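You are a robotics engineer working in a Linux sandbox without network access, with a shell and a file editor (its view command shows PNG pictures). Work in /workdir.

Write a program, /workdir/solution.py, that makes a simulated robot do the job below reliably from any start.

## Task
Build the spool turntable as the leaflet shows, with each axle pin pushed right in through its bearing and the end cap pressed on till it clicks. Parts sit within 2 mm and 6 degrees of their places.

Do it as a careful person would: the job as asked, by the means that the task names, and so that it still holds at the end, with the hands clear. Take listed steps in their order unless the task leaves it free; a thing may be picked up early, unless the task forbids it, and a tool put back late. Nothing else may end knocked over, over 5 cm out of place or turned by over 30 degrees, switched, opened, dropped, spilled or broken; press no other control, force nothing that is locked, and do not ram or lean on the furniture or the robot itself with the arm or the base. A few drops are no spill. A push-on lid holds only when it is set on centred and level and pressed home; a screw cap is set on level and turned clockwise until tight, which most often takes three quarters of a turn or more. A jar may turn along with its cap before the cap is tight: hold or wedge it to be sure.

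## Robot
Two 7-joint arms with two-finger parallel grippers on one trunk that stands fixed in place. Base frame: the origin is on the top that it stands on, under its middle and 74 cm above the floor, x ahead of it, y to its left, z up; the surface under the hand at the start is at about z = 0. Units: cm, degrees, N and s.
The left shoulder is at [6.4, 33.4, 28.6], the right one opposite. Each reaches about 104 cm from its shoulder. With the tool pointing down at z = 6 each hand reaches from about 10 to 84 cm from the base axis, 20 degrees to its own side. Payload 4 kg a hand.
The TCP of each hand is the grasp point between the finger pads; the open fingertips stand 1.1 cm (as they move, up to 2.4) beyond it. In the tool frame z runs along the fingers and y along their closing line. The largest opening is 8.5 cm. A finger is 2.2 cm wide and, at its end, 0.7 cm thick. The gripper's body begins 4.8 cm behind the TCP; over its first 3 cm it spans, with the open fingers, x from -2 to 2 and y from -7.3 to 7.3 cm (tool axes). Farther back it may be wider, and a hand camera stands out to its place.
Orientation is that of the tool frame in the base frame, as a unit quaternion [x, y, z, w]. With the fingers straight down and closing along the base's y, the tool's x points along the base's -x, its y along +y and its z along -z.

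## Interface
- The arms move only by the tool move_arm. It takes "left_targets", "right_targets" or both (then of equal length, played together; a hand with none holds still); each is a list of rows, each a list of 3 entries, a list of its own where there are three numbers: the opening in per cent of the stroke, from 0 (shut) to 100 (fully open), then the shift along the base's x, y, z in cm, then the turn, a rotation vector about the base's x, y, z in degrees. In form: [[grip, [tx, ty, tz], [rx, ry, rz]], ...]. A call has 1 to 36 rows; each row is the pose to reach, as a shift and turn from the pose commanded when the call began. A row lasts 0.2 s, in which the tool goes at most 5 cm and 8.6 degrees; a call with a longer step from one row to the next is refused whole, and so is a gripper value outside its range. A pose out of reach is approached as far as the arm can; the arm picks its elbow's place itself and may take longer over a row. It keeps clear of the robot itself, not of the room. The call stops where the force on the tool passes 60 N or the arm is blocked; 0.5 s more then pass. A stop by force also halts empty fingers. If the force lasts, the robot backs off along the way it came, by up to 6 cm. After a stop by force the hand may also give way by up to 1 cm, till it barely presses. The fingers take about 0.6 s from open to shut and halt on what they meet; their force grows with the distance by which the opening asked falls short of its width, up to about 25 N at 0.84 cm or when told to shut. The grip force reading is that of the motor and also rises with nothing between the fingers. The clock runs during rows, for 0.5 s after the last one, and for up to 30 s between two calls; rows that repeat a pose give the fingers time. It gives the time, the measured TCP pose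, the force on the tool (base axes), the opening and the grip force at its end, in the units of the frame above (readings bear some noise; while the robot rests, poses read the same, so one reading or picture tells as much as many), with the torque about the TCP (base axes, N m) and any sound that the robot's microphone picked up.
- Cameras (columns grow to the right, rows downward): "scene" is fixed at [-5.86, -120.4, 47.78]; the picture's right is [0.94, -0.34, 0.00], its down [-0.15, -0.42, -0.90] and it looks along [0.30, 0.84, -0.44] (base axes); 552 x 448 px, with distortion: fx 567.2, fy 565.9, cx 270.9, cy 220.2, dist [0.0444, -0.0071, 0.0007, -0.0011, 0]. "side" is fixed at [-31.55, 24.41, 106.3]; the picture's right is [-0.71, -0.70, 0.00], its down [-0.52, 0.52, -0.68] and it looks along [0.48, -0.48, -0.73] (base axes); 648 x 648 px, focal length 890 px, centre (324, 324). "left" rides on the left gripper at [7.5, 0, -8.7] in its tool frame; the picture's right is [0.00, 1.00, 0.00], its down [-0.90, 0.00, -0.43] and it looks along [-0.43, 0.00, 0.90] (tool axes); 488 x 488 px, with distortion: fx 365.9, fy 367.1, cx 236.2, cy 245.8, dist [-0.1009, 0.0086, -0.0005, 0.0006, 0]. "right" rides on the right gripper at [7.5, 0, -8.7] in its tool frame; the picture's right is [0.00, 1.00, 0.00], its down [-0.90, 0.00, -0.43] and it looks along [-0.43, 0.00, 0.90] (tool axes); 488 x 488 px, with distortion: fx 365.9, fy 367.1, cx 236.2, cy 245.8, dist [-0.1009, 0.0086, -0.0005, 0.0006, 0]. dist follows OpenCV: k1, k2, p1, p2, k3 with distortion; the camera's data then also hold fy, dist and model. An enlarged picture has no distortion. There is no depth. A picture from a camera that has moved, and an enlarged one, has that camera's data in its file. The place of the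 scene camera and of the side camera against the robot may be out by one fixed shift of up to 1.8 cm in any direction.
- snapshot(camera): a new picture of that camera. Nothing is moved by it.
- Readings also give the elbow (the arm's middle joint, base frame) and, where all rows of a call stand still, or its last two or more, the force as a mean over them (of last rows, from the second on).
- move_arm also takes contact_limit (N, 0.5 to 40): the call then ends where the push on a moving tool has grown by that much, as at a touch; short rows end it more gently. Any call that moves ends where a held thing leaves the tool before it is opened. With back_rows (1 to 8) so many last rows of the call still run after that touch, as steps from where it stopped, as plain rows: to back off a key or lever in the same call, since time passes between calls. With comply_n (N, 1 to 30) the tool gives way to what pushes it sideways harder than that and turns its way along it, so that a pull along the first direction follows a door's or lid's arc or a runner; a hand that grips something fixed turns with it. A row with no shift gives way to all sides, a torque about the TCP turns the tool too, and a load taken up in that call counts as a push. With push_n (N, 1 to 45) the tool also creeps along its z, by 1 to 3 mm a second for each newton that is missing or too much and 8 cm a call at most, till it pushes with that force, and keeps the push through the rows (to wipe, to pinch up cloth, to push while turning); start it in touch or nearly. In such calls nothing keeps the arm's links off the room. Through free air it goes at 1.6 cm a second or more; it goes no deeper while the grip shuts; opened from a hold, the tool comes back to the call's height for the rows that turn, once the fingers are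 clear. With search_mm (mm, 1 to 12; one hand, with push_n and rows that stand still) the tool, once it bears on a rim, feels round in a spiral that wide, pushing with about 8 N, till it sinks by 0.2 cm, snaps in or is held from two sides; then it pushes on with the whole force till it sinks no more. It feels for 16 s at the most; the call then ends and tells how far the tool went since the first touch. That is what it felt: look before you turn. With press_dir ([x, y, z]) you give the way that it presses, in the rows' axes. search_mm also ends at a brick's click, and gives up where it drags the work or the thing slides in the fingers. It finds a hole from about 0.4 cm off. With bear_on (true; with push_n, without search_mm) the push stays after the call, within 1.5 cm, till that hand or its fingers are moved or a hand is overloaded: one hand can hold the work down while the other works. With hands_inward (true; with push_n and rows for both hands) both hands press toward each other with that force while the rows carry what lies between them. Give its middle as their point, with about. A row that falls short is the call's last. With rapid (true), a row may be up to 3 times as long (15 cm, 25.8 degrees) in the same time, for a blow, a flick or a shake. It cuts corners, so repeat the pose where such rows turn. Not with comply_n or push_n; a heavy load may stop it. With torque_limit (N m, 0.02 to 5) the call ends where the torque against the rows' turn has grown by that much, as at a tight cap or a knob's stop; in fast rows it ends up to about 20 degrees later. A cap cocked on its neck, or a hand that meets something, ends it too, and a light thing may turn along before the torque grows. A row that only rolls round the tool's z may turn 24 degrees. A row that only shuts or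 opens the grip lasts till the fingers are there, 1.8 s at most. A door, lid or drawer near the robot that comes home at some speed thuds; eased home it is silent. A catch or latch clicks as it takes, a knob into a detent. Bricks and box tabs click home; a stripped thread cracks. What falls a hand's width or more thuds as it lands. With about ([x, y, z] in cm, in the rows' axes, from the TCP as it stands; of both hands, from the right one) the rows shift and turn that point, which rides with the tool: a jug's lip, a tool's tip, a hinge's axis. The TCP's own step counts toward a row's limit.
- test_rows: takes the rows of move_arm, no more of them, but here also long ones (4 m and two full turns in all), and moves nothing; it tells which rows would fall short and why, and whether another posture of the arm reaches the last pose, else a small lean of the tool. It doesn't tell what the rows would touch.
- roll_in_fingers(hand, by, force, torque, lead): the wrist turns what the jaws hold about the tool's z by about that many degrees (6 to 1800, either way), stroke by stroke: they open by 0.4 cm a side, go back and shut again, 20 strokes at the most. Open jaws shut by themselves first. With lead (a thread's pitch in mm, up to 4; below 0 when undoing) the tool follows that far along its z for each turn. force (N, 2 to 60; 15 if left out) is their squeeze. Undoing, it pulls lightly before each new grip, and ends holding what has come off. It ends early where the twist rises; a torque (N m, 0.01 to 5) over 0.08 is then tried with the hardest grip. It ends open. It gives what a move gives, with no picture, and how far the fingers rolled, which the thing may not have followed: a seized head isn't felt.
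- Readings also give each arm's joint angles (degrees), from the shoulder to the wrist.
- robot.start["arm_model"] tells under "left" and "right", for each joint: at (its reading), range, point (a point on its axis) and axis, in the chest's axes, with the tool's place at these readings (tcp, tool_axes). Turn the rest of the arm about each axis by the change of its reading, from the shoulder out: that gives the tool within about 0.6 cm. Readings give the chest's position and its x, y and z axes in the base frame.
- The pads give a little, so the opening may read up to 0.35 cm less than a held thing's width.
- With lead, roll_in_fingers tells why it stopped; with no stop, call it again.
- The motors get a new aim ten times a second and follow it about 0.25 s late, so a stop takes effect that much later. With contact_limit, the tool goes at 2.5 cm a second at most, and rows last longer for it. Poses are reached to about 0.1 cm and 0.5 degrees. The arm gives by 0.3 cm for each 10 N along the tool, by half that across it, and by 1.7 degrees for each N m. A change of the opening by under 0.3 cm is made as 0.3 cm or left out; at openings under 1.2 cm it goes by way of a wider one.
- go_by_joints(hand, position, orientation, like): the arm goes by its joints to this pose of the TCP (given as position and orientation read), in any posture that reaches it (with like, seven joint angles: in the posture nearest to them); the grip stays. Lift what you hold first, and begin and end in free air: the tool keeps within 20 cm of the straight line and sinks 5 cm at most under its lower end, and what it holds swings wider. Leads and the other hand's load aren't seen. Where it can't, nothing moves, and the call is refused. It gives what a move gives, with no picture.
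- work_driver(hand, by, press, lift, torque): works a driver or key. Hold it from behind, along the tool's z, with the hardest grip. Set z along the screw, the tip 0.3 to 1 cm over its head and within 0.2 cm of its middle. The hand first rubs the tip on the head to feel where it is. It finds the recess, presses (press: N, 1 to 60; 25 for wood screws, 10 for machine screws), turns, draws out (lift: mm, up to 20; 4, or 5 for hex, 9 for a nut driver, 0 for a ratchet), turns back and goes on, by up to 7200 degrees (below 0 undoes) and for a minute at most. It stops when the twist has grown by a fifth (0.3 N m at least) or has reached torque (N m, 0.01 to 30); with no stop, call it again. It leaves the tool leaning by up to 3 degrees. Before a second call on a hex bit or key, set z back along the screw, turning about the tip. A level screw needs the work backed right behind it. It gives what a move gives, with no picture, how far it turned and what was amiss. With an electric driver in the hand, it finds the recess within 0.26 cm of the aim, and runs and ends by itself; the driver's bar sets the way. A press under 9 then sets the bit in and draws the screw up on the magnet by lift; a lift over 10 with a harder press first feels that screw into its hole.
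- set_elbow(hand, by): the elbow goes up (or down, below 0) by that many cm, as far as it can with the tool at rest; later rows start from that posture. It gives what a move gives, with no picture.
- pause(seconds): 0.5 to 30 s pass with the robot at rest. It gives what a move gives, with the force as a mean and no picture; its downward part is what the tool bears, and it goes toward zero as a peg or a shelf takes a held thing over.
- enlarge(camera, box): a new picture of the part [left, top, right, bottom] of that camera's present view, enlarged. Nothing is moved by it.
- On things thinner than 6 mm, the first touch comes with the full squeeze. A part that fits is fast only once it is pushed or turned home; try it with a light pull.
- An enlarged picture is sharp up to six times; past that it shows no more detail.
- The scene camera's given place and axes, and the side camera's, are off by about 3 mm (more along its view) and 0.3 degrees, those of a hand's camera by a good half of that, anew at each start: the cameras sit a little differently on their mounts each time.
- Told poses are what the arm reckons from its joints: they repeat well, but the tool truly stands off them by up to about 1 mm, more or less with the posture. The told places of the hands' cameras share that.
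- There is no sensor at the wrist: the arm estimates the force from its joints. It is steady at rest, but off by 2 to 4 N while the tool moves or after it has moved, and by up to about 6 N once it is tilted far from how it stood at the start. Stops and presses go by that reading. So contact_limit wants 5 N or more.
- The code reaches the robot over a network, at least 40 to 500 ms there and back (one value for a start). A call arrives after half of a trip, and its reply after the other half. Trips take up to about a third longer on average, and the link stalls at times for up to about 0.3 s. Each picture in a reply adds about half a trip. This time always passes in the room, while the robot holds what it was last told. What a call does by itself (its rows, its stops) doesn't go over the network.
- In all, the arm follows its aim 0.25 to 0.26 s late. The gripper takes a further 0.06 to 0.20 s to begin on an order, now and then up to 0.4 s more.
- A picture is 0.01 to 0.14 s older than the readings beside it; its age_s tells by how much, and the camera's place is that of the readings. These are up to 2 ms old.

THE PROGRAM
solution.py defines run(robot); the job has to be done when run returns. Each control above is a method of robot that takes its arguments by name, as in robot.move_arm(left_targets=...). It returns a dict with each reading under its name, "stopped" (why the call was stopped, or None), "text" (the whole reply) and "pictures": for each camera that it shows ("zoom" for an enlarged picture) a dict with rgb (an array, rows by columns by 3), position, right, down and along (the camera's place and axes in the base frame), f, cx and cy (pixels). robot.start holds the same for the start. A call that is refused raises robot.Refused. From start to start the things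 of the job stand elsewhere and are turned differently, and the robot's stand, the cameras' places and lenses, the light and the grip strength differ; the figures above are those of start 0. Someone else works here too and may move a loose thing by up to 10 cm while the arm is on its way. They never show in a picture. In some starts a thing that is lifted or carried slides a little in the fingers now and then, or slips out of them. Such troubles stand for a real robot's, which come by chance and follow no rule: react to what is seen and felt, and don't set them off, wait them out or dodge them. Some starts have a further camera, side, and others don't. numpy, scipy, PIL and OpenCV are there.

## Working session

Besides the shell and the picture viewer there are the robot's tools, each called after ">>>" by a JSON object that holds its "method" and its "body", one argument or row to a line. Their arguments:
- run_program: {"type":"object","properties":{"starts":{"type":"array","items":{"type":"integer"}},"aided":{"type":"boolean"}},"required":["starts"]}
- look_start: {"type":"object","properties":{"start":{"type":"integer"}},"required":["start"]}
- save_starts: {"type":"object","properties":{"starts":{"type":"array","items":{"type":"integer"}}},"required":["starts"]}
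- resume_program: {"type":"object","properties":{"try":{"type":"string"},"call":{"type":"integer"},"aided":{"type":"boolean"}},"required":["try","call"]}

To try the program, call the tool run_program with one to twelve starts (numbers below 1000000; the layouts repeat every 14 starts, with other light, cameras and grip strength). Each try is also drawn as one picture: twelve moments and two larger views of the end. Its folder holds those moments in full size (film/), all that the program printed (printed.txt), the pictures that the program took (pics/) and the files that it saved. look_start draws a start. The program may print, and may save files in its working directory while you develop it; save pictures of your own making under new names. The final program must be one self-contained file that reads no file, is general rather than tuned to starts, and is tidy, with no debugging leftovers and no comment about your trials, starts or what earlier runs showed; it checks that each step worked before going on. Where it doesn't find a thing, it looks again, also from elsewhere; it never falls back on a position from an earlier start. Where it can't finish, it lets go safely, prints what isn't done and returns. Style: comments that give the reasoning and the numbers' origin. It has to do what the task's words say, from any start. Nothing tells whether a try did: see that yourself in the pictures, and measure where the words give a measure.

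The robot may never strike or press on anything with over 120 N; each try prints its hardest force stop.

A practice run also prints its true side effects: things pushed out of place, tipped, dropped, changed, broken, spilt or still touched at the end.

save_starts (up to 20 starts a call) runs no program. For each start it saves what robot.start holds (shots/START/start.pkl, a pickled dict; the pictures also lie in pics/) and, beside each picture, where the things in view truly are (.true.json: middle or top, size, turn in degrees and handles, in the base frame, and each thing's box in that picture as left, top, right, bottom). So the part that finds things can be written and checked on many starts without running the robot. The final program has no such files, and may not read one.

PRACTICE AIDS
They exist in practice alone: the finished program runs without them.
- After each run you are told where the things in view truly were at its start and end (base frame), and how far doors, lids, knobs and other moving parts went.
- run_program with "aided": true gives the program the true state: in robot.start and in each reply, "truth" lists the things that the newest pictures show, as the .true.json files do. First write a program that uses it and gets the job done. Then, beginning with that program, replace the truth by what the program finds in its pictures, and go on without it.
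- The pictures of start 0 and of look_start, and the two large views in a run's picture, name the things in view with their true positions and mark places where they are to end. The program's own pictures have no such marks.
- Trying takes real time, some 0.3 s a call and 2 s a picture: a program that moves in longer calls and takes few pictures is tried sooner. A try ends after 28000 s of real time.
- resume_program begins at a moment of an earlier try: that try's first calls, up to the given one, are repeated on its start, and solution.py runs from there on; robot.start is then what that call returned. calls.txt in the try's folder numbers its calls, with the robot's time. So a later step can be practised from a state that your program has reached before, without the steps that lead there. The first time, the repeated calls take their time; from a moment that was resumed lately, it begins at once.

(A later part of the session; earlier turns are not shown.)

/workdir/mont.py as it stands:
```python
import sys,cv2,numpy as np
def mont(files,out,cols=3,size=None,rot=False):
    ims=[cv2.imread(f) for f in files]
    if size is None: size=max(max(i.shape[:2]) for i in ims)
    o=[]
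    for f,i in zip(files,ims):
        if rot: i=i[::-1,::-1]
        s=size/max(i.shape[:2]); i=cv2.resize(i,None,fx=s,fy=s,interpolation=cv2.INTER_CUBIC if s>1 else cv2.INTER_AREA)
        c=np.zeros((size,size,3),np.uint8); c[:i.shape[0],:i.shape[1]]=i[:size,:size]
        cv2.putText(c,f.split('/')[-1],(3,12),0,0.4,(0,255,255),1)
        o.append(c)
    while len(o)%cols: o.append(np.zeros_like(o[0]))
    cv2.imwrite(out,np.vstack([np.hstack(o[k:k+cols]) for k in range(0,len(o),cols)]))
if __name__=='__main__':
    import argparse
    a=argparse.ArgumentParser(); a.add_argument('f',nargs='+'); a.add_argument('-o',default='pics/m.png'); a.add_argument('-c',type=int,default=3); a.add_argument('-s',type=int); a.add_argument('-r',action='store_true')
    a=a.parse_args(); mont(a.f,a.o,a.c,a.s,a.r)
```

>>> {"method": "run_program", "body": {
  "starts": [0,5,6,9,11,12,3],
  "aided": true
}}

```text
start 0: the program ran to its end; ended at 51 s after 34 calls; force stops 0; side effects: none; picture: runs/011_start0/film.png
truly, at the start (base frame, cm): turntable base middle [24.8, -51.1, 3.0], turned -139.0 degrees; ball bearing middle [28.9, -24.8, 1.5], turned 0.0 degrees; axle pin middle [18.9, -33.8, 0.7], turned -141.0 degrees; ball bearing middle [28.9, -28.8, 1.5], turned 0.0 degrees; axle pin middle [19.1, -29.1, 0.7], turned -175.0 degrees; ball bearing middle [28.9, -32.8, 1.5], turned 0.0 degrees; axle pin middle [18.8, -18.4, 0.7], turned -166.0 degrees; ball bearing middle [29.0, -21.4, 1.6], turned -90.0 degrees; platter middle [37.1, -73.6, 1.1], turned 112.0 degrees; end cap middle [10.5, -63.4, 0.8], turned -25.0 degrees; leaflet middle [48.1, -38.3, 13.3], turned -88.0 degrees; leaflet middle [48.9, 17.0, 13.3], turned -90.0 degrees; clamp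 nut middle [25.3, 15.6, 7.0], turned -90.0 degrees; clogged hot end middle [20.9, -0.1, 1.5], turned -90.0 degrees; fan shroud middle [22.8, 17.0, 5.0], turned -90.0 degrees
truly, at the end (base frame, cm): turntable base middle [24.8, -51.1, 3.0], turned -139.0 degrees; ball bearing middle [28.9, -24.8, 1.5], turned 0.0 degrees; axle pin middle [18.9, -33.8, 0.7], turned -141.0 degrees; ball bearing middle [28.9, -28.8, 1.5], turned 0.0 degrees; axle pin middle [19.1, -29.1, 0.7], turned -175.0 degrees; ball bearing middle [28.9, -32.8, 1.5], turned 0.0 degrees; axle pin middle [18.8, -18.4, 0.7], turned -166.0 degrees; ball bearing middle [29.0, -21.4, 1.6], turned -90.0 degrees; platter middle [37.1, -73.6, 1.1], turned 112.0 degrees; end cap middle [10.5, -63.4, 0.8], turned -25.0 degrees; leaflet middle [48.1, -38.3, 13.3], turned -88.0 degrees; scrap tray middle [23.0, 37.0, 1.3], turned -87.0 degrees

start 5: the program ran to its end; ended at 53 s after 34 calls; force stops 0; side effects: none; picture: runs/011_start5/film.png
truly, at the start (base frame, cm): turntable base middle [11.3, -57.2, 3.0], turned 140.0 degrees; ball bearing middle [28.9, -34.8, 1.5], turned 0.0 degrees; axle pin middle [20.6, -45.2, 0.7], turned 155.0 degrees; ball bearing middle [28.9, -38.8, 1.5], turned 0.0 degrees; axle pin middle [25.1, -51.8, 0.7], turned 179.0 degrees; ball bearing middle [28.9, -42.8, 1.5], turned 0.0 degrees; axle pin middle [15.4, -37.4, 0.7], turned -157.0 degrees; ball bearing middle [29.0, -31.4, 1.6], turned -90.0 degrees; platter middle [29.2, -64.9, 1.1], turned 82.0 degrees; end cap middle [13.4, -74.0, 0.8], turned -156.0 degrees; leaflet middle [50.5, -60.2, 13.3], turned -87.0 degrees; leaflet middle [48.9, 7.0, 13.3], turned -90.0 degrees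; clamp nut middle [25.3, 5.6, 7.0], turned -90.0 degrees; fan shroud middle [22.8, 7.0, 5.0], turned -90.0 degrees; clogged hot end middle [20.9, -10.1, 1.5], turned -90.0 degrees; scrap tray middle [23.0, 27.0, 1.3], turned -87.0 degrees
truly, at the end (base frame, cm): turntable base middle [11.3, -57.2, 3.0], turned 140.0 degrees; ball bearing middle [28.9, -34.8, 1.5], turned 0.0 degrees; axle pin middle [20.6, -45.2, 0.7], turned 155.0 degrees; ball bearing middle [28.9, -38.8, 1.5], turned 0.0 degrees; axle pin middle [25.1, -51.8, 0.7], turned 179.0 degrees; ball bearing middle [28.9, -42.8, 1.5], turned 0.0 degrees; axle pin middle [15.4, -37.4, 0.7], turned -157.0 degrees; ball bearing middle [29.0, -31.4, 1.6], turned -90.0 degrees; platter middle [29.2, -64.9, 1.1], turned 82.0 degrees; end cap middle [13.4, -74.0, 0.8], turned -156.0 degrees; leaflet middle [50.5, -60.2, 13.3], turned -87.0 degrees

start 6: the program ran to its end; ended at 52 s after 34 calls; force stops 0; side effects: none; picture: runs/011_start6/film.png
truly, at the start (base frame, cm): turntable base middle [22.7, -26.1, 3.0], turned 170.0 degrees; ball bearing middle [23.9, 0.2, 1.5], turned 0.0 degrees; axle pin middle [11.5, -22.9, 0.7], turned -154.0 degrees; ball bearing middle [23.9, -3.8, 1.5], turned 0.0 degrees; axle pin middle [14.9, -2.2, 0.7], turned -157.0 degrees; ball bearing middle [23.9, -7.8, 1.5], turned 0.0 degrees; axle pin middle [6.1, 6.1, 0.7], turned -158.0 degrees; ball bearing middle [24.0, 3.6, 1.6], turned -90.0 degrees; platter middle [23.3, -46.2, 1.1], turned 106.0 degrees; end cap middle [-0.9, -23.7, 0.8], turned 13.0 degrees; leaflet middle [44.7, -24.3, 13.3], turned -86.0 degrees
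truly, at the end (base frame, cm): turntable base middle [22.7, -26.1, 3.0], turned 170.0 degrees; ball bearing middle [23.9, 0.2, 1.5], turned 0.0 degrees; axle pin middle [11.5, -22.9, 0.7], turned -154.0 degrees; ball bearing middle [23.9, -3.8, 1.5], turned 0.0 degrees; axle pin middle [14.9, -2.2, 0.7], turned -157.0 degrees; ball bearing middle [23.9, -7.8, 1.5], turned 0.0 degrees; axle pin middle [6.1, 6.1, 0.7], turned -158.0 degrees; ball bearing middle [24.0, 3.6, 1.6], turned -90.0 degrees; platter middle [23.3, -46.2, 1.1], turned 106.0 degrees; end cap middle [-0.9, -23.7, 0.8], turned 13.0 degrees; leaflet middle [44.7, -24.3, 13.3], turned -86.0 degrees; clamp nut middle [20.3, 40.6, 7.0], turned -90.0 degrees; fan shroud middle [17.8, 42.0, 5.0], turned -90.0 degrees; new hot end middle [15.9, 42.0, 4.4], turned -90.0 degrees; scrap tray middle [18.0, 62.0, 1.3], turned -87.0 degrees; leaflet middle [43.9, 42.0, 13.3], turned -90.0 degrees
left [54.06 -5.91 38.  ] None left hand out of reach, approached as far as the arm can: row 3 (row 3: joint 6 at its end (1 is at the shoulder); short by 0.5 cm and 0.0 degrees)

start 9: the program ran to its end; ended at 55 s after 34 calls; force stops 0; side effects: none; picture: runs/011_start9/film.png
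truly, at the start (base frame, cm): turntable base middle [28.4, -39.8, 3.0], turned 145.0 degrees; ball bearing middle [28.9, -14.8, 1.5], turned 0.0 degrees; axle pin middle [15.8, -32.4, 0.7], turned 156.0 degrees; ball bearing middle [28.9, -18.8, 1.5], turned 0.0 degrees; axle pin middle [19.0, -24.9, 0.7], turned -170.0 degrees; ball bearing middle [28.9, -22.8, 1.5], turned 0.0 degrees; axle pin middle [13.0, -12.7, 0.7], turned -165.0 degrees; ball bearing middle [29.0, -11.4, 1.6], turned -90.0 degrees; platter middle [6.1, -62.6, 1.1], turned 17.0 degrees; end cap middle [15.1, -45.2, 0.8], turned 122.0 degrees; leaflet middle [50.1, -35.3, 13.3], turned -93.0 degrees; leaflet middle [48.9, 27.0, 13.3], turned -90.0 degrees; clogged hot end middle [20.9, 9.9, 1.5], turned -90.0 degrees
truly, at the end (base frame, cm): turntable base middle [28.4, -39.8, 3.0], turned 145.0 degrees; ball bearing middle [28.9, -14.8, 1.5], turned 0.0 degrees; axle pin middle [15.8, -32.4, 0.7], turned 156.0 degrees; ball bearing middle [28.9, -18.8, 1.5], turned 0.0 degrees; axle pin middle [19.0, -24.9, 0.7], turned -170.0 degrees; ball bearing middle [28.9, -22.8, 1.5], turned 0.0 degrees; axle pin middle [13.0, -12.7, 0.7], turned -165.0 degrees; ball bearing middle [29.0, -11.4, 1.6], turned -90.0 degrees; platter middle [6.1, -62.6, 1.1], turned 17.0 degrees; end cap middle [15.1, -45.2, 0.8], turned 122.0 degrees; leaflet middle [50.1, -35.3, 13.3], turned -93.0 degrees; scrap tray middle [23.0, 47.0, 1.3], turned -87.0 degrees; clamp nut middle [25.3, 25.6, 7.0], turned -90.0 degrees; fan shroud middle [22.8, 27.0, 5.0], turned -90.0 degrees; new hot end middle [20.9, 27.0, 4.4], turned -90.0 degrees

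start 11: the program ran to its end; ended at 54 s after 34 calls; force stops 0; side effects: none; picture: runs/011_start11/film.png
truly, at the start (base frame, cm): turntable base middle [21.6, -29.7, 3.0], turned 56.0 degrees; ball bearing middle [28.9, -4.8, 1.5], turned 0.0 degrees; axle pin middle [12.2, -13.6, 0.7], turned 154.0 degrees; ball bearing middle [28.9, -8.8, 1.5], turned 0.0 degrees; axle pin middle [22.1, -17.9, 0.7], turned 163.0 degrees; ball bearing middle [28.9, -12.8, 1.5], turned 0.0 degrees; axle pin middle [22.5, -11.4, 0.7], turned -140.0 degrees; ball bearing middle [29.0, -1.4, 1.6], turned -90.0 degrees; platter middle [14.6, -53.2, 1.1], turned -21.0 degrees; end cap middle [-0.3, -21.5, 0.8], turned -46.0 degrees; leaflet middle [46.9, -25.2, 13.3], turned -90.0 degrees
truly, at the end (base frame, cm): turntable base middle [21.6, -29.7, 3.0], turned 56.0 degrees; ball bearing middle [28.9, -4.8, 1.5], turned 0.0 degrees; axle pin middle [12.2, -13.6, 0.7], turned 154.0 degrees; ball bearing middle [28.9, -8.8, 1.5], turned 0.0 degrees; axle pin middle [22.1, -17.9, 0.7], turned 163.0 degrees; ball bearing middle [28.9, -12.8, 1.5], turned 0.0 degrees; axle pin middle [22.5, -11.4, 0.7], turned -140.0 degrees; ball bearing middle [29.0, -1.4, 1.6], turned -90.0 degrees; platter middle [14.6, -53.2, 1.1], turned -21.0 degrees; end cap middle [-0.3, -21.5, 0.8], turned -46.0 degrees; leaflet middle [46.9, -25.2, 13.3], turned -90.0 degrees; clamp nut middle [25.3, 35.6, 7.0], turned -90.0 degrees; fan shroud middle [22.8, 37.0, 5.0], turned -90.0 degrees; scrap tray middle [23.0, 57.0, 1.3], turned -87.0 degrees; new hot end middle [20.9, 37.0, 4.4], turned -90.0 degrees; leaflet middle [48.9, 37.0, 13.3], turned -90.0 degrees

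start 12: the program ran to its end; ended at 63 s after 34 calls; force stops 0; side effects: none; picture: runs/011_start12/film.png
truly, at the start (base frame, cm): turntable base middle [19.1, -32.9, 3.0], turned 102.0 degrees; ball bearing middle [28.9, -9.8, 1.5], turned 0.0 degrees; axle pin middle [17.3, -18.8, 0.7], turned -179.0 degrees; ball bearing middle [28.9, -13.8, 1.5], turned 0.0 degrees; axle pin middle [23.6, -20.1, 0.7], turned -176.0 degrees; ball bearing middle [28.9, -17.8, 1.5], turned 0.0 degrees; ball bearing middle [29.0, -6.4, 1.6], turned -90.0 degrees; platter middle [24.8, -53.7, 1.1], turned 19.0 degrees; end cap middle [-1.6, -37.5, 0.8], turned 87.0 degrees; leaflet middle [44.1, -21.4, 13.3], turned -86.0 degrees; clogged hot end middle [20.9, 14.9, 1.5], turned -90.0 degrees; leaflet middle [48.9, 32.0, 13.3], turned -90.0 degrees
truly, at the end (base frame, cm): turntable base middle [19.1, -32.9, 3.0], turned 102.0 degrees; ball bearing middle [28.9, -9.8, 1.5], turned 0.0 degrees; axle pin middle [17.3, -18.8, 0.7], turned -179.0 degrees; ball bearing middle [28.9, -13.8, 1.5], turned 0.0 degrees; axle pin middle [23.6, -20.1, 0.7], turned -176.0 degrees; ball bearing middle [28.9, -17.8, 1.5], turned 0.0 degrees; axle pin middle [5.8, -18.3, 0.7], turned 157.0 degrees; ball bearing middle [29.0, -6.4, 1.6], turned -90.0 degrees; platter middle [24.8, -53.7, 1.1], turned 19.0 degrees; end cap middle [-1.6, -37.5, 0.8], turned 87.0 degrees; leaflet middle [44.1, -21.4, 13.3], turned -86.0 degrees; scrap tray middle [23.0, 52.0, 1.3], turned -87.0 degrees; clamp nut middle [25.3, 30.6, 7.0], turned -90.0 degrees; fan shroud middle [22.8, 32.0, 5.0], turned -90.0 degrees; new hot end middle [20.9, 32.0, 4.4], turned -90.0 degrees

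start 3: the program ran to its end; ended at 51 s after 34 calls; force stops 0; side effects: none; picture: runs/011_start3/film.png
truly, at the start (base frame, cm): turntable base middle [22.1, -37.1, 3.0], turned -15.0 degrees; ball bearing middle [28.9, -9.8, 1.5], turned 0.0 degrees; axle pin middle [22.6, -26.7, 0.7], turned -170.0 degrees; ball bearing middle [28.9, -13.8, 1.5], turned 0.0 degrees; axle pin middle [16.1, -21.9, 0.7], turned -173.0 degrees; ball bearing middle [28.9, -17.8, 1.5], turned 0.0 degrees; axle pin middle [7.8, -14.3, 0.7], turned -137.0 degrees; ball bearing middle [29.0, -6.4, 1.6], turned -90.0 degrees; platter middle [27.2, -57.4, 1.1], turned -48.0 degrees; leaflet middle [51.0, -32.1, 13.3], turned -88.0 degrees; clogged hot end middle [20.9, 14.9, 1.5], turned -90.0 degrees; leaflet middle [48.9, 32.0, 13.3], turned -90.0 degrees
truly, at the end (base frame, cm): turntable base middle [22.1, -37.1, 3.0], turned -15.0 degrees; ball bearing middle [28.9, -9.8, 1.5], turned 0.0 degrees; axle pin middle [22.6, -26.7, 0.7], turned -170.0 degrees; ball bearing middle [28.9, -13.8, 1.5], turned 0.0 degrees; axle pin middle [16.1, -21.9, 0.7], turned -173.0 degrees; ball bearing middle [28.9, -17.8, 1.5], turned 0.0 degrees; axle pin middle [7.8, -14.3, 0.7], turned -137.0 degrees; ball bearing middle [29.0, -6.4, 1.6], turned -90.0 degrees; platter middle [27.2, -57.4, 1.1], turned -48.0 degrees; end cap middle [6.8, -41.4, 0.8], turned -143.0 degrees; leaflet middle [51.0, -32.1, 13.3], turned -88.0 degrees; scrap tray middle [23.0, 52.0, 1.3], turned -87.0 degrees; clamp nut middle [25.3, 30.6, 7.0], turned -90.0 degrees; fan shroud middle [22.8, 32.0, 5.0], turned -90.0 degrees; new hot end middle [20.9, 32.0, 4.4], turned -90.0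 degrees
```

```bash
cd /workdir
python3 - <<'E'
import pickle,cv2,numpy as np
rows=[]
for s in (0,5,6,9,11,12,3):
    S=pickle.load(open(f'runs/011_start{s}/saved.pkl','rb'))
    rows.append(np.vstack([cv2.resize(S[i][2]['rgb'][::-1,::-1,::-1],(250,250),interpolation=cv2.INTER_AREA) for i in (3,5,7,8,12)]))
cv2.imwrite('pics/m.png',np.hstack(rows)); print([x[0] for x in S])
E
```

```text
['survey', 'fingers', 'survey', 'survey', 'survey', 'survey', 'survey', 'survey', 'fingers', 'base', 'base', 'base', 'fingers']
```

View /workdir/pics/m.png

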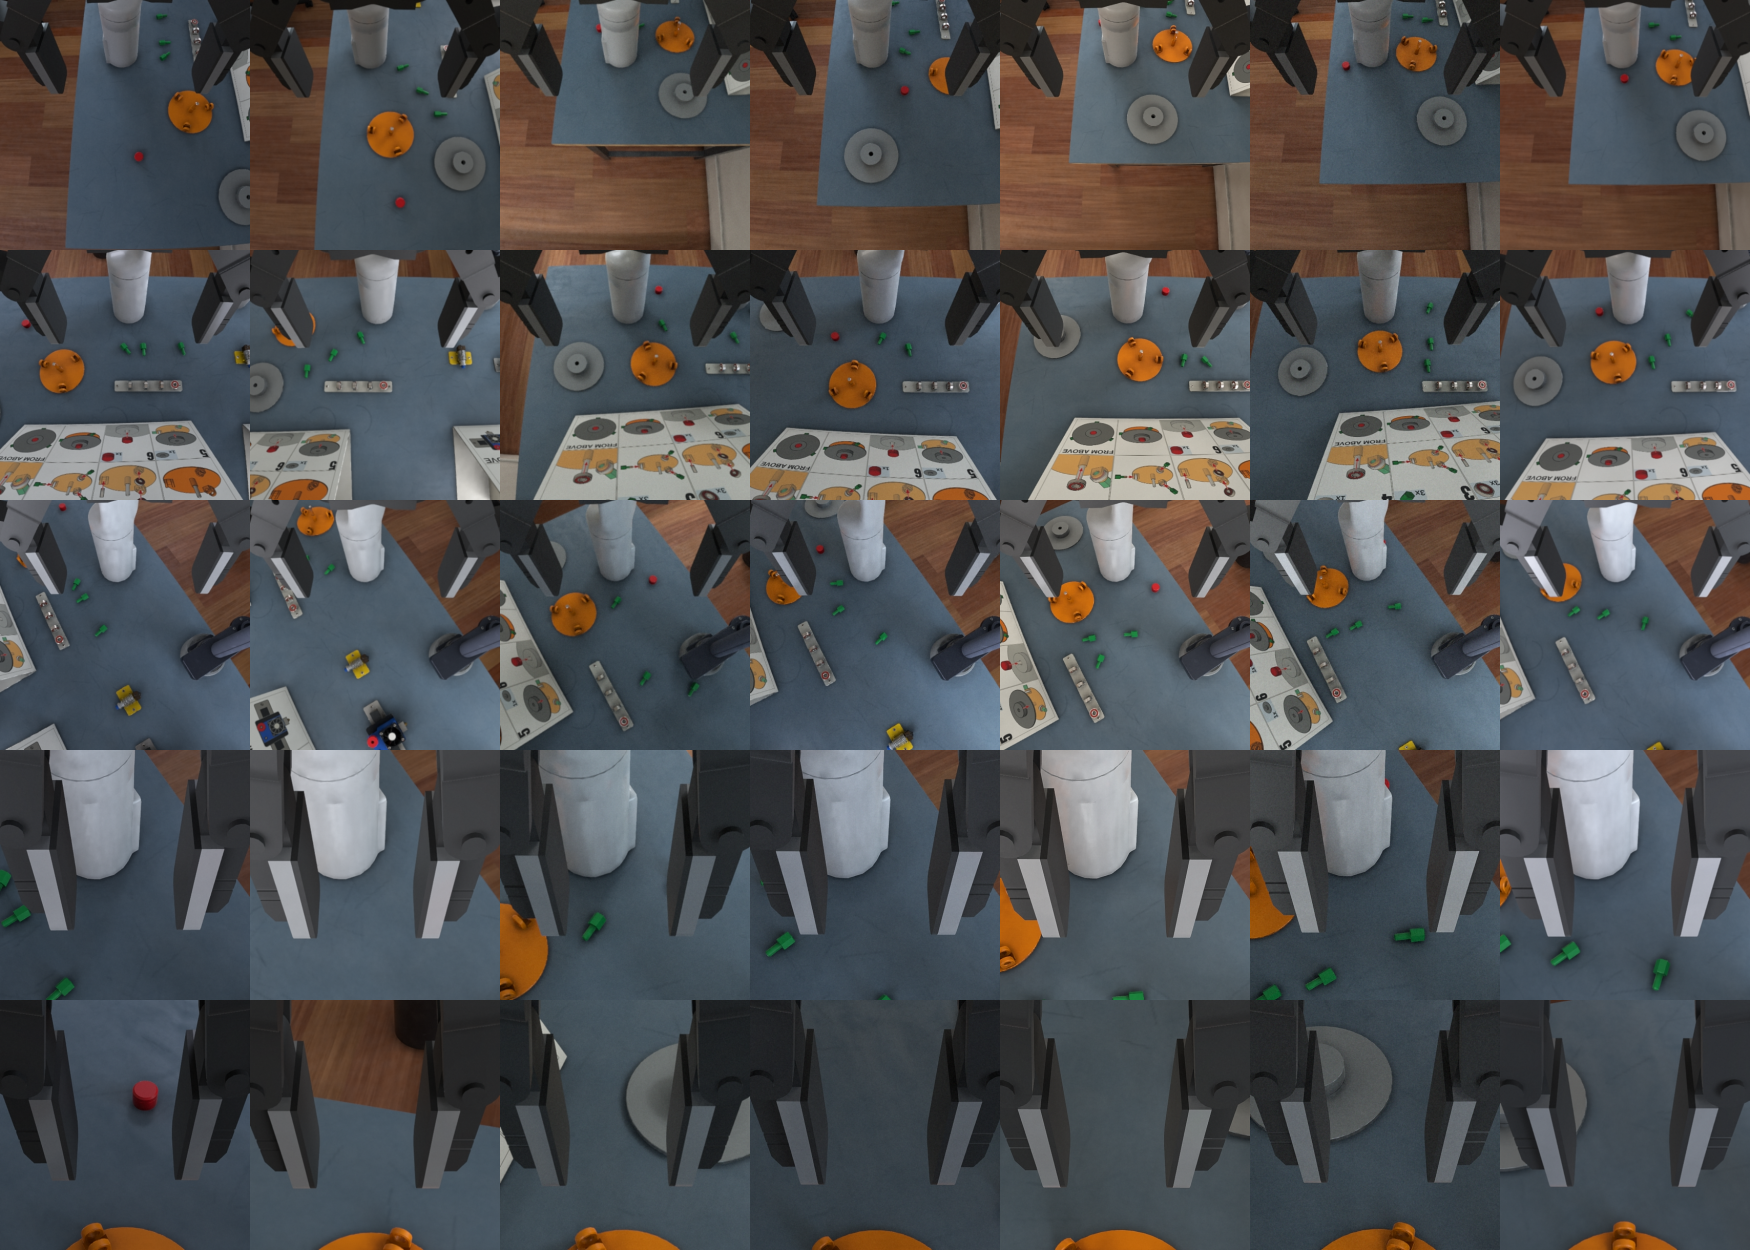

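```bash
cd /workdir; ls; cat src/dev0.py; cat src/1_geo.py; cat truths.py; cat show.py; ls runs shots | head -80
```

```text
exp
mont.py
pics
runs
shots
show.py
solution.py
src
start0
truths.py
import numpy as np, cv2, pickle, time
from scipy.spatial.transform import Rotation as Rot
np.set_printoptions(precision=3,suppress=True,linewidth=160)
def Rz(a): return Rot.from_euler('z',a,degrees=True).as_matrix()
def Ry(a): return Rot.from_euler('y',a,degrees=True).as_matrix()
def Rx(a): return Rot.from_euler('x',a,degrees=True).as_matrix()
DOWN=np.diag([-1.,1,-1])
def tool(yaw,pitch=0,roll=0):
    """yaw 0: the camera looks toward +x. pitch>0: the fingers point forward (the way the camera looks)."""
    return Rz(yaw)@Rx(roll)@Ry(-pitch)@DOWN
CAM_P=np.array([7.5,0,-8.7]); CAM_A=np.array([-0.43,0,0.903])
class Dev:
    def __init__(s,robot):
        s.robot=robot; s.r=robot.start; s.cmd={}
        for h in('left','right'): s.sync(h)
        s.grip={h:min(100,s.r[h+'_width']/8.5*100) for h in('left','right')}
        s.n=0; s.saved=[]
    def pose(s,h): return np.array(s.r[h+'_position']),Rot.from_quat(s.r[h+'_orientation']).as_matrix()
    def sync(s,h): s.cmd[h]=s.pose(h)
    def rows(s,h,pts,grip=None,step=4,turn=8,hold=0):
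        p0,R0=s.cmd[h]; g=s.grip[h] if grip is None else grip
        rows=[];pa,Ra=p0,R0
        for p,R in pts:
            p=np.array(p,float); rv=Rot.from_matrix(R@Ra.T).as_rotvec()
            n=int(max(np.linalg.norm(p-pa)/step,np.degrees(np.linalg.norm(rv))/turn))+1
            for i in range(1,n+1):
                Ri=Rot.from_rotvec(rv*i/n).as_matrix()@Ra
                rows.append([g,(pa+(p-pa)*i/n-p0).tolist(),Rot.from_matrix(Ri@R0.T).as_rotvec(degrees=True).tolist()])
            pa,Ra=p,R
        return rows+[rows[-1]]*hold
    def extra(s,r):
        keys=('t:','left_','right_','chest','right joints allow','left joints allow')
        return ' | '.join(l for l in r['text'].split('\n') if not l.startswith(keys))
    def show(s,h,tag=''):
        r=s.r;p,R=s.pose(h);pc,Rc=s.cmd[h]
        print(f"[{s.n}] {tag} t={r['t']} {h[0]} p={p} F={r[h+'_contact_force']} w={r[h+'_width']} g={r[h+'_finger_force']} {r['stopped'] or ''} {s.extra(r)}")
    def go(s,h,p,R=None,grip=None,step=4,turn=8,hold=0,tag='',**kw):
        if R is None: R=s.cmd[h][1]
        rows=s.rows(h,[(p,R)],grip,step,turn,hold)
        if grip is not None: s.grip[h]=grip
        r=s.robot.move_arm(**{h+'_targets':rows},**kw); s.n+=1; s.r=r
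        s.cmd[h]=(np.array(p,float),R)
        s.show(h,tag)
        if r['stopped'] or 'out of reach' in r['text'] or 'push_n' in kw or 'comply_n' in kw: s.sync(h)
        return r
    def jgo(s,h,p,R,like=None):
        kw={} if like is None else {'like':list(map(float,like))}
        s.n+=1
        try: r=s.robot.go_by_joints(hand=h,position=list(map(float,p)),orientation=Rot.from_matrix(R).as_quat().tolist(),**kw)
        except s.robot.Refused as e:
            print('refused',e); return None
        s.r=r; s.cmd[h]=(np.array(p,float),R); s.show(h,'jgo'); return r
    def setgrip(s,h,g,hold=0): return s.go(h,s.cmd[h][0],grip=g,hold=hold,tag='grip')
    def camat(s,target,dist,R):
        return np.array(target)-R@CAM_A*dist-R@CAM_P
    def snap(s,h,tag=''):
        r=s.robot.snapshot(camera=h); s.n+=1; s.last=r['pictures'][h]; s.saved.append((tag,h,s.last,{k:v for k,v in s.r.items() if k!='pictures'},r.get('truth'))); return r
    def zoom(s,h,target,half,tag=''):
        p,R=s.pose(h); c=p+R@CAM_P; pic=s.robot.start.get("pictures",{}).get(h) or dict(f=366,cx=240,cy=245)
        d=R.T@(np.array(target)-c); z=d@CAM_A; u=pic['cx']+pic['f']*d[1]/z; v=pic['cy']+pic['f']*(d@[-0.903,0,-0.43])/z
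        hp=pic['f']*half/z
        box=[int(max(0,u-hp)),int(max(0,v-hp)),int(min(487,u+hp)),int(min(487,v+hp))]
        r=s.robot.enlarge(camera=h,box=box); s.n+=1; s.saved.append((tag,h,r['pictures']['zoom'],{k:v for k,v in s.r.items() if k!='pictures'},r.get('truth'))); return r
    def dump(s):
        pickle.dump(s.saved,open('saved.pkl','wb'))
def truth(r):
    T={}
    for t in r['truth']: T.setdefault(t['name'],[]).append(t)
    return T
Z=np.array([0,0,1.])
def U(a): return np.array([np.cos(np.radians(a)),np.sin(np.radians(a)),0])
def pct(w): return w/8.5*100
def tr(d,near=None,rad=10,names=('turntable base','ball bearing','axle pin','platter','end cap')):
    T=truth(d.r)
    print('   T',' '.join(f"{n[:3]}{t['centre']},{t['yaw']:.0f},{t['tilt']}" for n in names for t in T.get(n,[]) if near is None or np.linalg.norm(np.array(t['centre'][:2])-near[:2])<rad))
    return T
import cv2
import numpy as np
from scipy import ndimage
from scipy.spatial import ConvexHull
from scipy.spatial.transform import Rotation

# ----------------------------------------------------------------------------------------------
# Geometry. Lengths are in cm, angles in degrees, poses are 4 x 4 matrices in the base frame.
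# ----------------------------------------------------------------------------------------------

X, Y, Z = np.eye(3)
norm = np.linalg.norm


def unit(v):
    return v / max(norm(v), 1e-9)


def heading(angle):
    """The level direction at that angle from x."""
    return np.array([np.cos(np.radians(angle)), np.sin(np.radians(angle)), 0.0])


def azimuth(v):
    return np.degrees(np.arctan2(v[1], v[0]))


def wrap(angle):
    return (angle + 180.0) % 360.0 - 180.0


def angle_between(a, b):
    return np.degrees(np.arccos(np.clip(unit(a) @ unit(b), -1, 1)))


def turn(axis, angle):
    """Rotation matrix about a unit axis (Rodrigues' formula)."""
    x, y, z = axis
    k = np.array([[0, -z, y], [z, 0, -x], [-y, x, 0]])
    return np.eye(3) + np.sin(np.radians(angle)) * k + (1 - np.cos(np.radians(angle))) * k @ k


def rotation_vector(rotation):
    return Rotation.from_matrix(rotation).as_rotvec(degrees=True)


def pose(position=(0, 0, 0), rotation=None):
    result = np.eye(4)
    result[:3, 3] = position
    if rotation is not None:
        result[:3, :3] = rotation
    return result


def place_of(frame):
    return frame[:3, 3]


def inverse(frame):
    return pose(-frame[:3, :3].T @ frame[:3, 3], frame[:3, :3].T)


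def shifted(frame, shift):
    return pose(place_of(frame) + shift, frame[:3, :3])


def apply(frame, points):
    return np.asarray(points) @ frame[:3, :3].T + frame[:3, 3]


def level_distance(a, b):
    return np.hypot(a[0] - b[0], a[1] - b[1])


def tool_rotation(yaw, pitch=0.0, roll=0.0):
    """Fingers down, the camera looking toward `yaw`. A pitch above 0 points the fingers that way too."""
    return turn(Z, yaw) @ turn(X, roll) @ turn(Y, -pitch) @ np.diag([-1.0, 1.0, -1.0])


def tool_angles(frame):
    """The (yaw, pitch, roll) of tool_rotation that give this pose."""
    yaw, roll, tip = Rotation.from_matrix(frame[:3, :3] @ np.diag([-1.0, 1.0, -1.0])).as_euler('ZXY', degrees=True)
    return np.array([yaw, -tip, roll])


def straight(start, end, step, turn_step=6.0):
    """Poses from just after start to end, no more than step and turn_step apart."""
    vector = rotation_vector(end[:3, :3] @ start[:3, :3].T)
    shift = place_of(end) - place_of(start)
    count = int(max(norm(shift) / step, norm(vector) / turn_step)) + 1
    return [pose(place_of(start) + shift * k, turn(unit(vector), norm(vector) * k) @ start[:3, :3])
            for k in np.arange(1, count + 1) / count]
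import json,glob,sys
def things(i):
    out={}
    for f in glob.glob(f'shots/{i}/pics/*.true.json'):
        for t in json.load(open(f))['things']:
            out[(t['name'],tuple(t['centre']))]=t
    return sorted(out.values(),key=lambda t:t['name'])
if __name__=='__main__':
  for i in map(int,sys.argv[1:]):
    print('---',i)
    for t in things(i): print('  ',t['name'],t['centre'],t['size'],t['yaw'],t['tilt'],t.get('foot_top_z'), {k:v for k,v in t.items() if k not in('name','centre','size','yaw','tilt','foot_top_z','box')} or '')
import pickle,cv2,numpy as np,sys,os,glob
from mont import mont
run=glob.glob(f'runs/{int(sys.argv[1]):03d}_*')[0]
S=pickle.load(open(run+'/saved.pkl','rb'))
sel=eval(sys.argv[2]) if len(sys.argv)>2 else range(len(S))
fs=[]
for i in sel:
    tag,h,p=S[i][:3]
    f=f'/tmp/{i}_{tag}.png'.replace(' ','_'); cv2.imwrite(f,p['rgb'][::-1,::-1,::-1] if h in('left','right') else p['rgb'][:,:,::-1]); fs.append(f)
mont(fs,'pics/m.png',int(sys.argv[3]) if len(sys.argv)>3 else 4,int(sys.argv[4]) if len(sys.argv)>4 else 400)
runs:
002_start0
003_start0
004_start8
005_start8
006_start8
007_start4
008_start8
009_start8
010_start8
011_start0
011_start11
011_start12
011_start3
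011_start5
011_start6
011_start9

shots:
0
1
10
11
12
13
2
3
4
5
6
7
8
9
```

View /workdir/start0/pics/000_side.png

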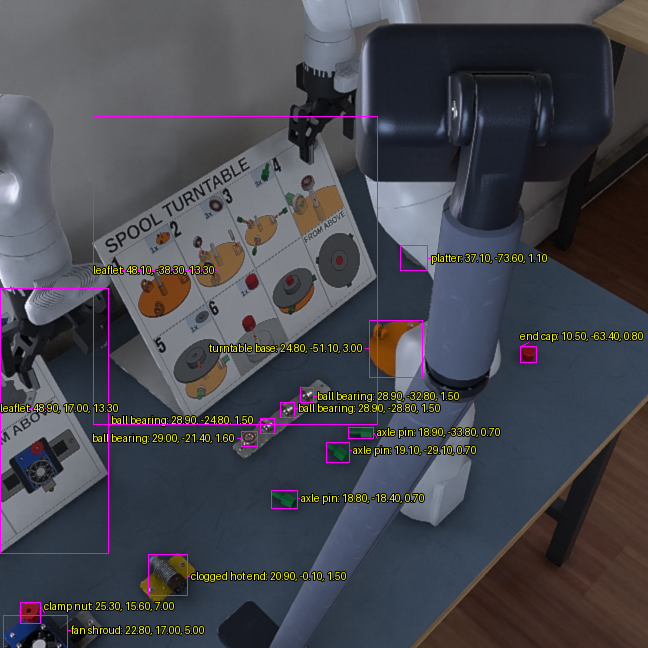

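```bash
cd /workdir; python3 truths.py 0; python3 - <<'E'
import pickle,glob
for f in sorted(glob.glob('runs/0*/saved.pkl'))[:10]:
    S=pickle.load(open(f,'rb')); print(f,[(i,s[0]) for i,s in enumerate(S)])
E
python3 show.py 11 "[2,3,4,5,6,7,8,9]" 4 400; cat exp/e9.py
```

```text
--- 0
   axle pin [18.9, -33.8, 0.7] [1.4, 1.6, 3.5] -141.0 90 [0.0, 1.4] 
   axle pin [19.1, -29.1, 0.7] [1.4, 1.6, 3.5] -175.0 90 [0.0, 1.4] 
   axle pin [18.8, -18.4, 0.7] [1.4, 1.6, 3.5] -166.0 90 [0.0, 1.4] 
   ball bearing [28.9, -24.8, 1.5] [2.2, 2.2, 0.7] 0.0 90 [0.3, 2.7] 
   ball bearing [28.9, -28.8, 1.5] [2.2, 2.2, 0.7] 0.0 90 [0.3, 2.7] 
   ball bearing [28.9, -32.8, 1.5] [2.2, 2.2, 0.7] 0.0 90 [0.3, 2.7] 
   ball bearing [29.0, -21.4, 1.6] [2.2, 2.2, 0.7] -90.0 0 [1.2, 1.9] 
   clamp nut [25.3, 15.6, 7.0] [2.1, 2.1, 2.2] -90.0 0 [5.9, 8.1] 
   clogged hot end [20.9, -0.1, 1.5] [2.2, 6.7, 2.2] -90.0 3 [0.3, 2.7] 
   end cap [10.5, -63.4, 0.8] [2.2, 2.2, 1.5] -25.0 0 [0.0, 1.5] 
   fan shroud [22.8, 17.0, 5.0] [4.4, 6.6, 3.8] -90.0 0 [3.1, 6.9] 
   leaflet [48.1, -38.3, 13.3] [42.0, 19.3, 26.5] -88.0 0 [0.0, 26.5] 
   leaflet [48.9, 17.0, 13.3] [42.0, 19.3, 26.5] -90.0 0 [0.0, 26.5] 
   platter [37.1, -73.6, 1.1] [13.6, 13.6, 2.2] 112.0 0 [0.0, 2.2] 
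   turntable base [24.8, -51.1, 3.0] [12.2, 12.2, 6.0] -139.0 0 [0.0, 6.0] 
runs/003_start0/saved.pkl [(0, ''), (1, 'leaf'), (2, 'leaf'), (3, 'leaf'), (4, 'leaf'), (5, 'leaf'), (6, 'leaf'), (7, 'top'), (8, 'forktop'), (9, 'forktop'), (10, 'forktop'), (11, ''), (12, 'forkfront'), (13, 'side'), (14, 'post')]
runs/004_start8/saved.pkl [(0, ''), (1, 'rack'), (2, 'pre'), (3, 'held'), (4, ''), (5, 'above'), (6, 'down'), (7, 'in'), (8, 'pin'), (9, 'pin grip'), (10, 'pin held'), (11, 'before'), (12, 'push'), (13, 'push'), (14, 'push'), (15, 'push')]
runs/005_start8/saved.pkl [(0, 'before'), (1, 'push'), (2, 'push'), (3, 'push'), (4, 'push'), (5, 'push'), (6, 'push')]
runs/006_start8/saved.pkl [(0, 'free'), (1, 'side'), (2, 'down'), (3, 'squeezed'), (4, 'side')]
runs/007_start4/saved.pkl [(0, 'side'), (1, 'front open'), (2, 'front 2.2'), (3, 'survey'), (4, 'survey'), (5, 'survey'), (6, 'survey'), (7, 'survey'), (8, 'survey')]
runs/008_start8/saved.pkl [(0, 'flat'), (1, 'held'), (2, 'over'), (3, 'on'), (4, 'platter'), (5, 'hub'), (6, 'held'), (7, 'on'), (8, 'on'), (9, 'cap'), (10, 'held'), (11, 'over'), (12, 'pressed')]
runs/009_start8/saved.pkl [(0, 'held'), (1, 'on'), (2, 'on'), (3, 'cap'), (4, 'cap'), (5, 'held'), (6, 'over'), (7, 'pressed')]
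runs/010_start8/saved.pkl [(0, 'pressed'), (1, 'done'), (2, 'done'), (3, 'side'), (4, 'side')]
runs/011_start0/saved.pkl [(0, 'survey'), (1, 'fingers'), (2, 'survey'), (3, 'survey'), (4, 'survey'), (5, 'survey'), (6, 'survey'), (7, 'survey'), (8, 'fingers'), (9, 'base'), (10, 'base'), (11, 'base'), (12, 'fingers')]
runs/011_start11/saved.pkl [(0, 'survey'), (1, 'fingers'), (2, 'survey'), (3, 'survey'), (4, 'survey'), (5, 'survey'), (6, 'survey'), (7, 'survey'), (8, 'fingers'), (9, 'base'), (10, 'base'), (11, 'base'), (12, 'fingers')]
def run(robot):
    d=Dev(robot); d.show=lambda h,tag='': (d.r['stopped'] or d.extra(d.r)) and print(h,d.cmd[h][0],d.r['stopped'],d.extra(d.r))
    for h in ('left','right'):
        p=d.cmd[h][0].copy(); p[2]=38; d.go(h,p)
    h='left'; d.go(h,[38,20,38],tool(60)); d.go(h,[30,38,38],tool(160,-10)); d.go(h,[30,38,38],tool(230,-10),hold=1); d.snap(h,'survey')
    d.setgrip(h,pct(3),hold=2); p,R=d.pose(h); d.zoom(h,p+R[:,2]*0.8,3.3,'fingers')
    d.go(h,[22,55,38],tool(230))
    h='right'
    for p,yaw,pitch in (([28,-72,38],60,-15),([8,-62,38],90,-10),([27,-55,38],140,-15),([33,-33,38],180,-10),([27,-5,38],150,-15),([15,-10,38],240,-10)):
        d.go(h,p,tool(yaw,pitch),hold=1); d.snap(h,'survey')
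    d.setgrip(h,pct(3),hold=2); p,R=d.pose(h); d.zoom(h,p+R[:,2]*0.8,3.3,'fingers'); d.grip[h]=100
    B=np.array(truth(d.r)['turntable base'][0]['centre'])*[1,1,0]; az=np.degrees(np.arctan2(B[1]+33,B[0]-6))
    d.go(h,[33,-33,36],tool(180)); d.go(h,B+Z*30,tool(az+180)); 
    for psi in (180,90,180,270):
        d.go(h,B+Z*21,tool(az+psi),hold=2)
        if psi!=180 or len(d.saved)<10: d.zoom(h,B+Z,7.5,'base')
    d.setgrip(h,pct(3),hold=2); p,R=d.pose(h); d.zoom(h,p+R[:,2]*0.8,3.3,'fingers')
    d.dump()
```

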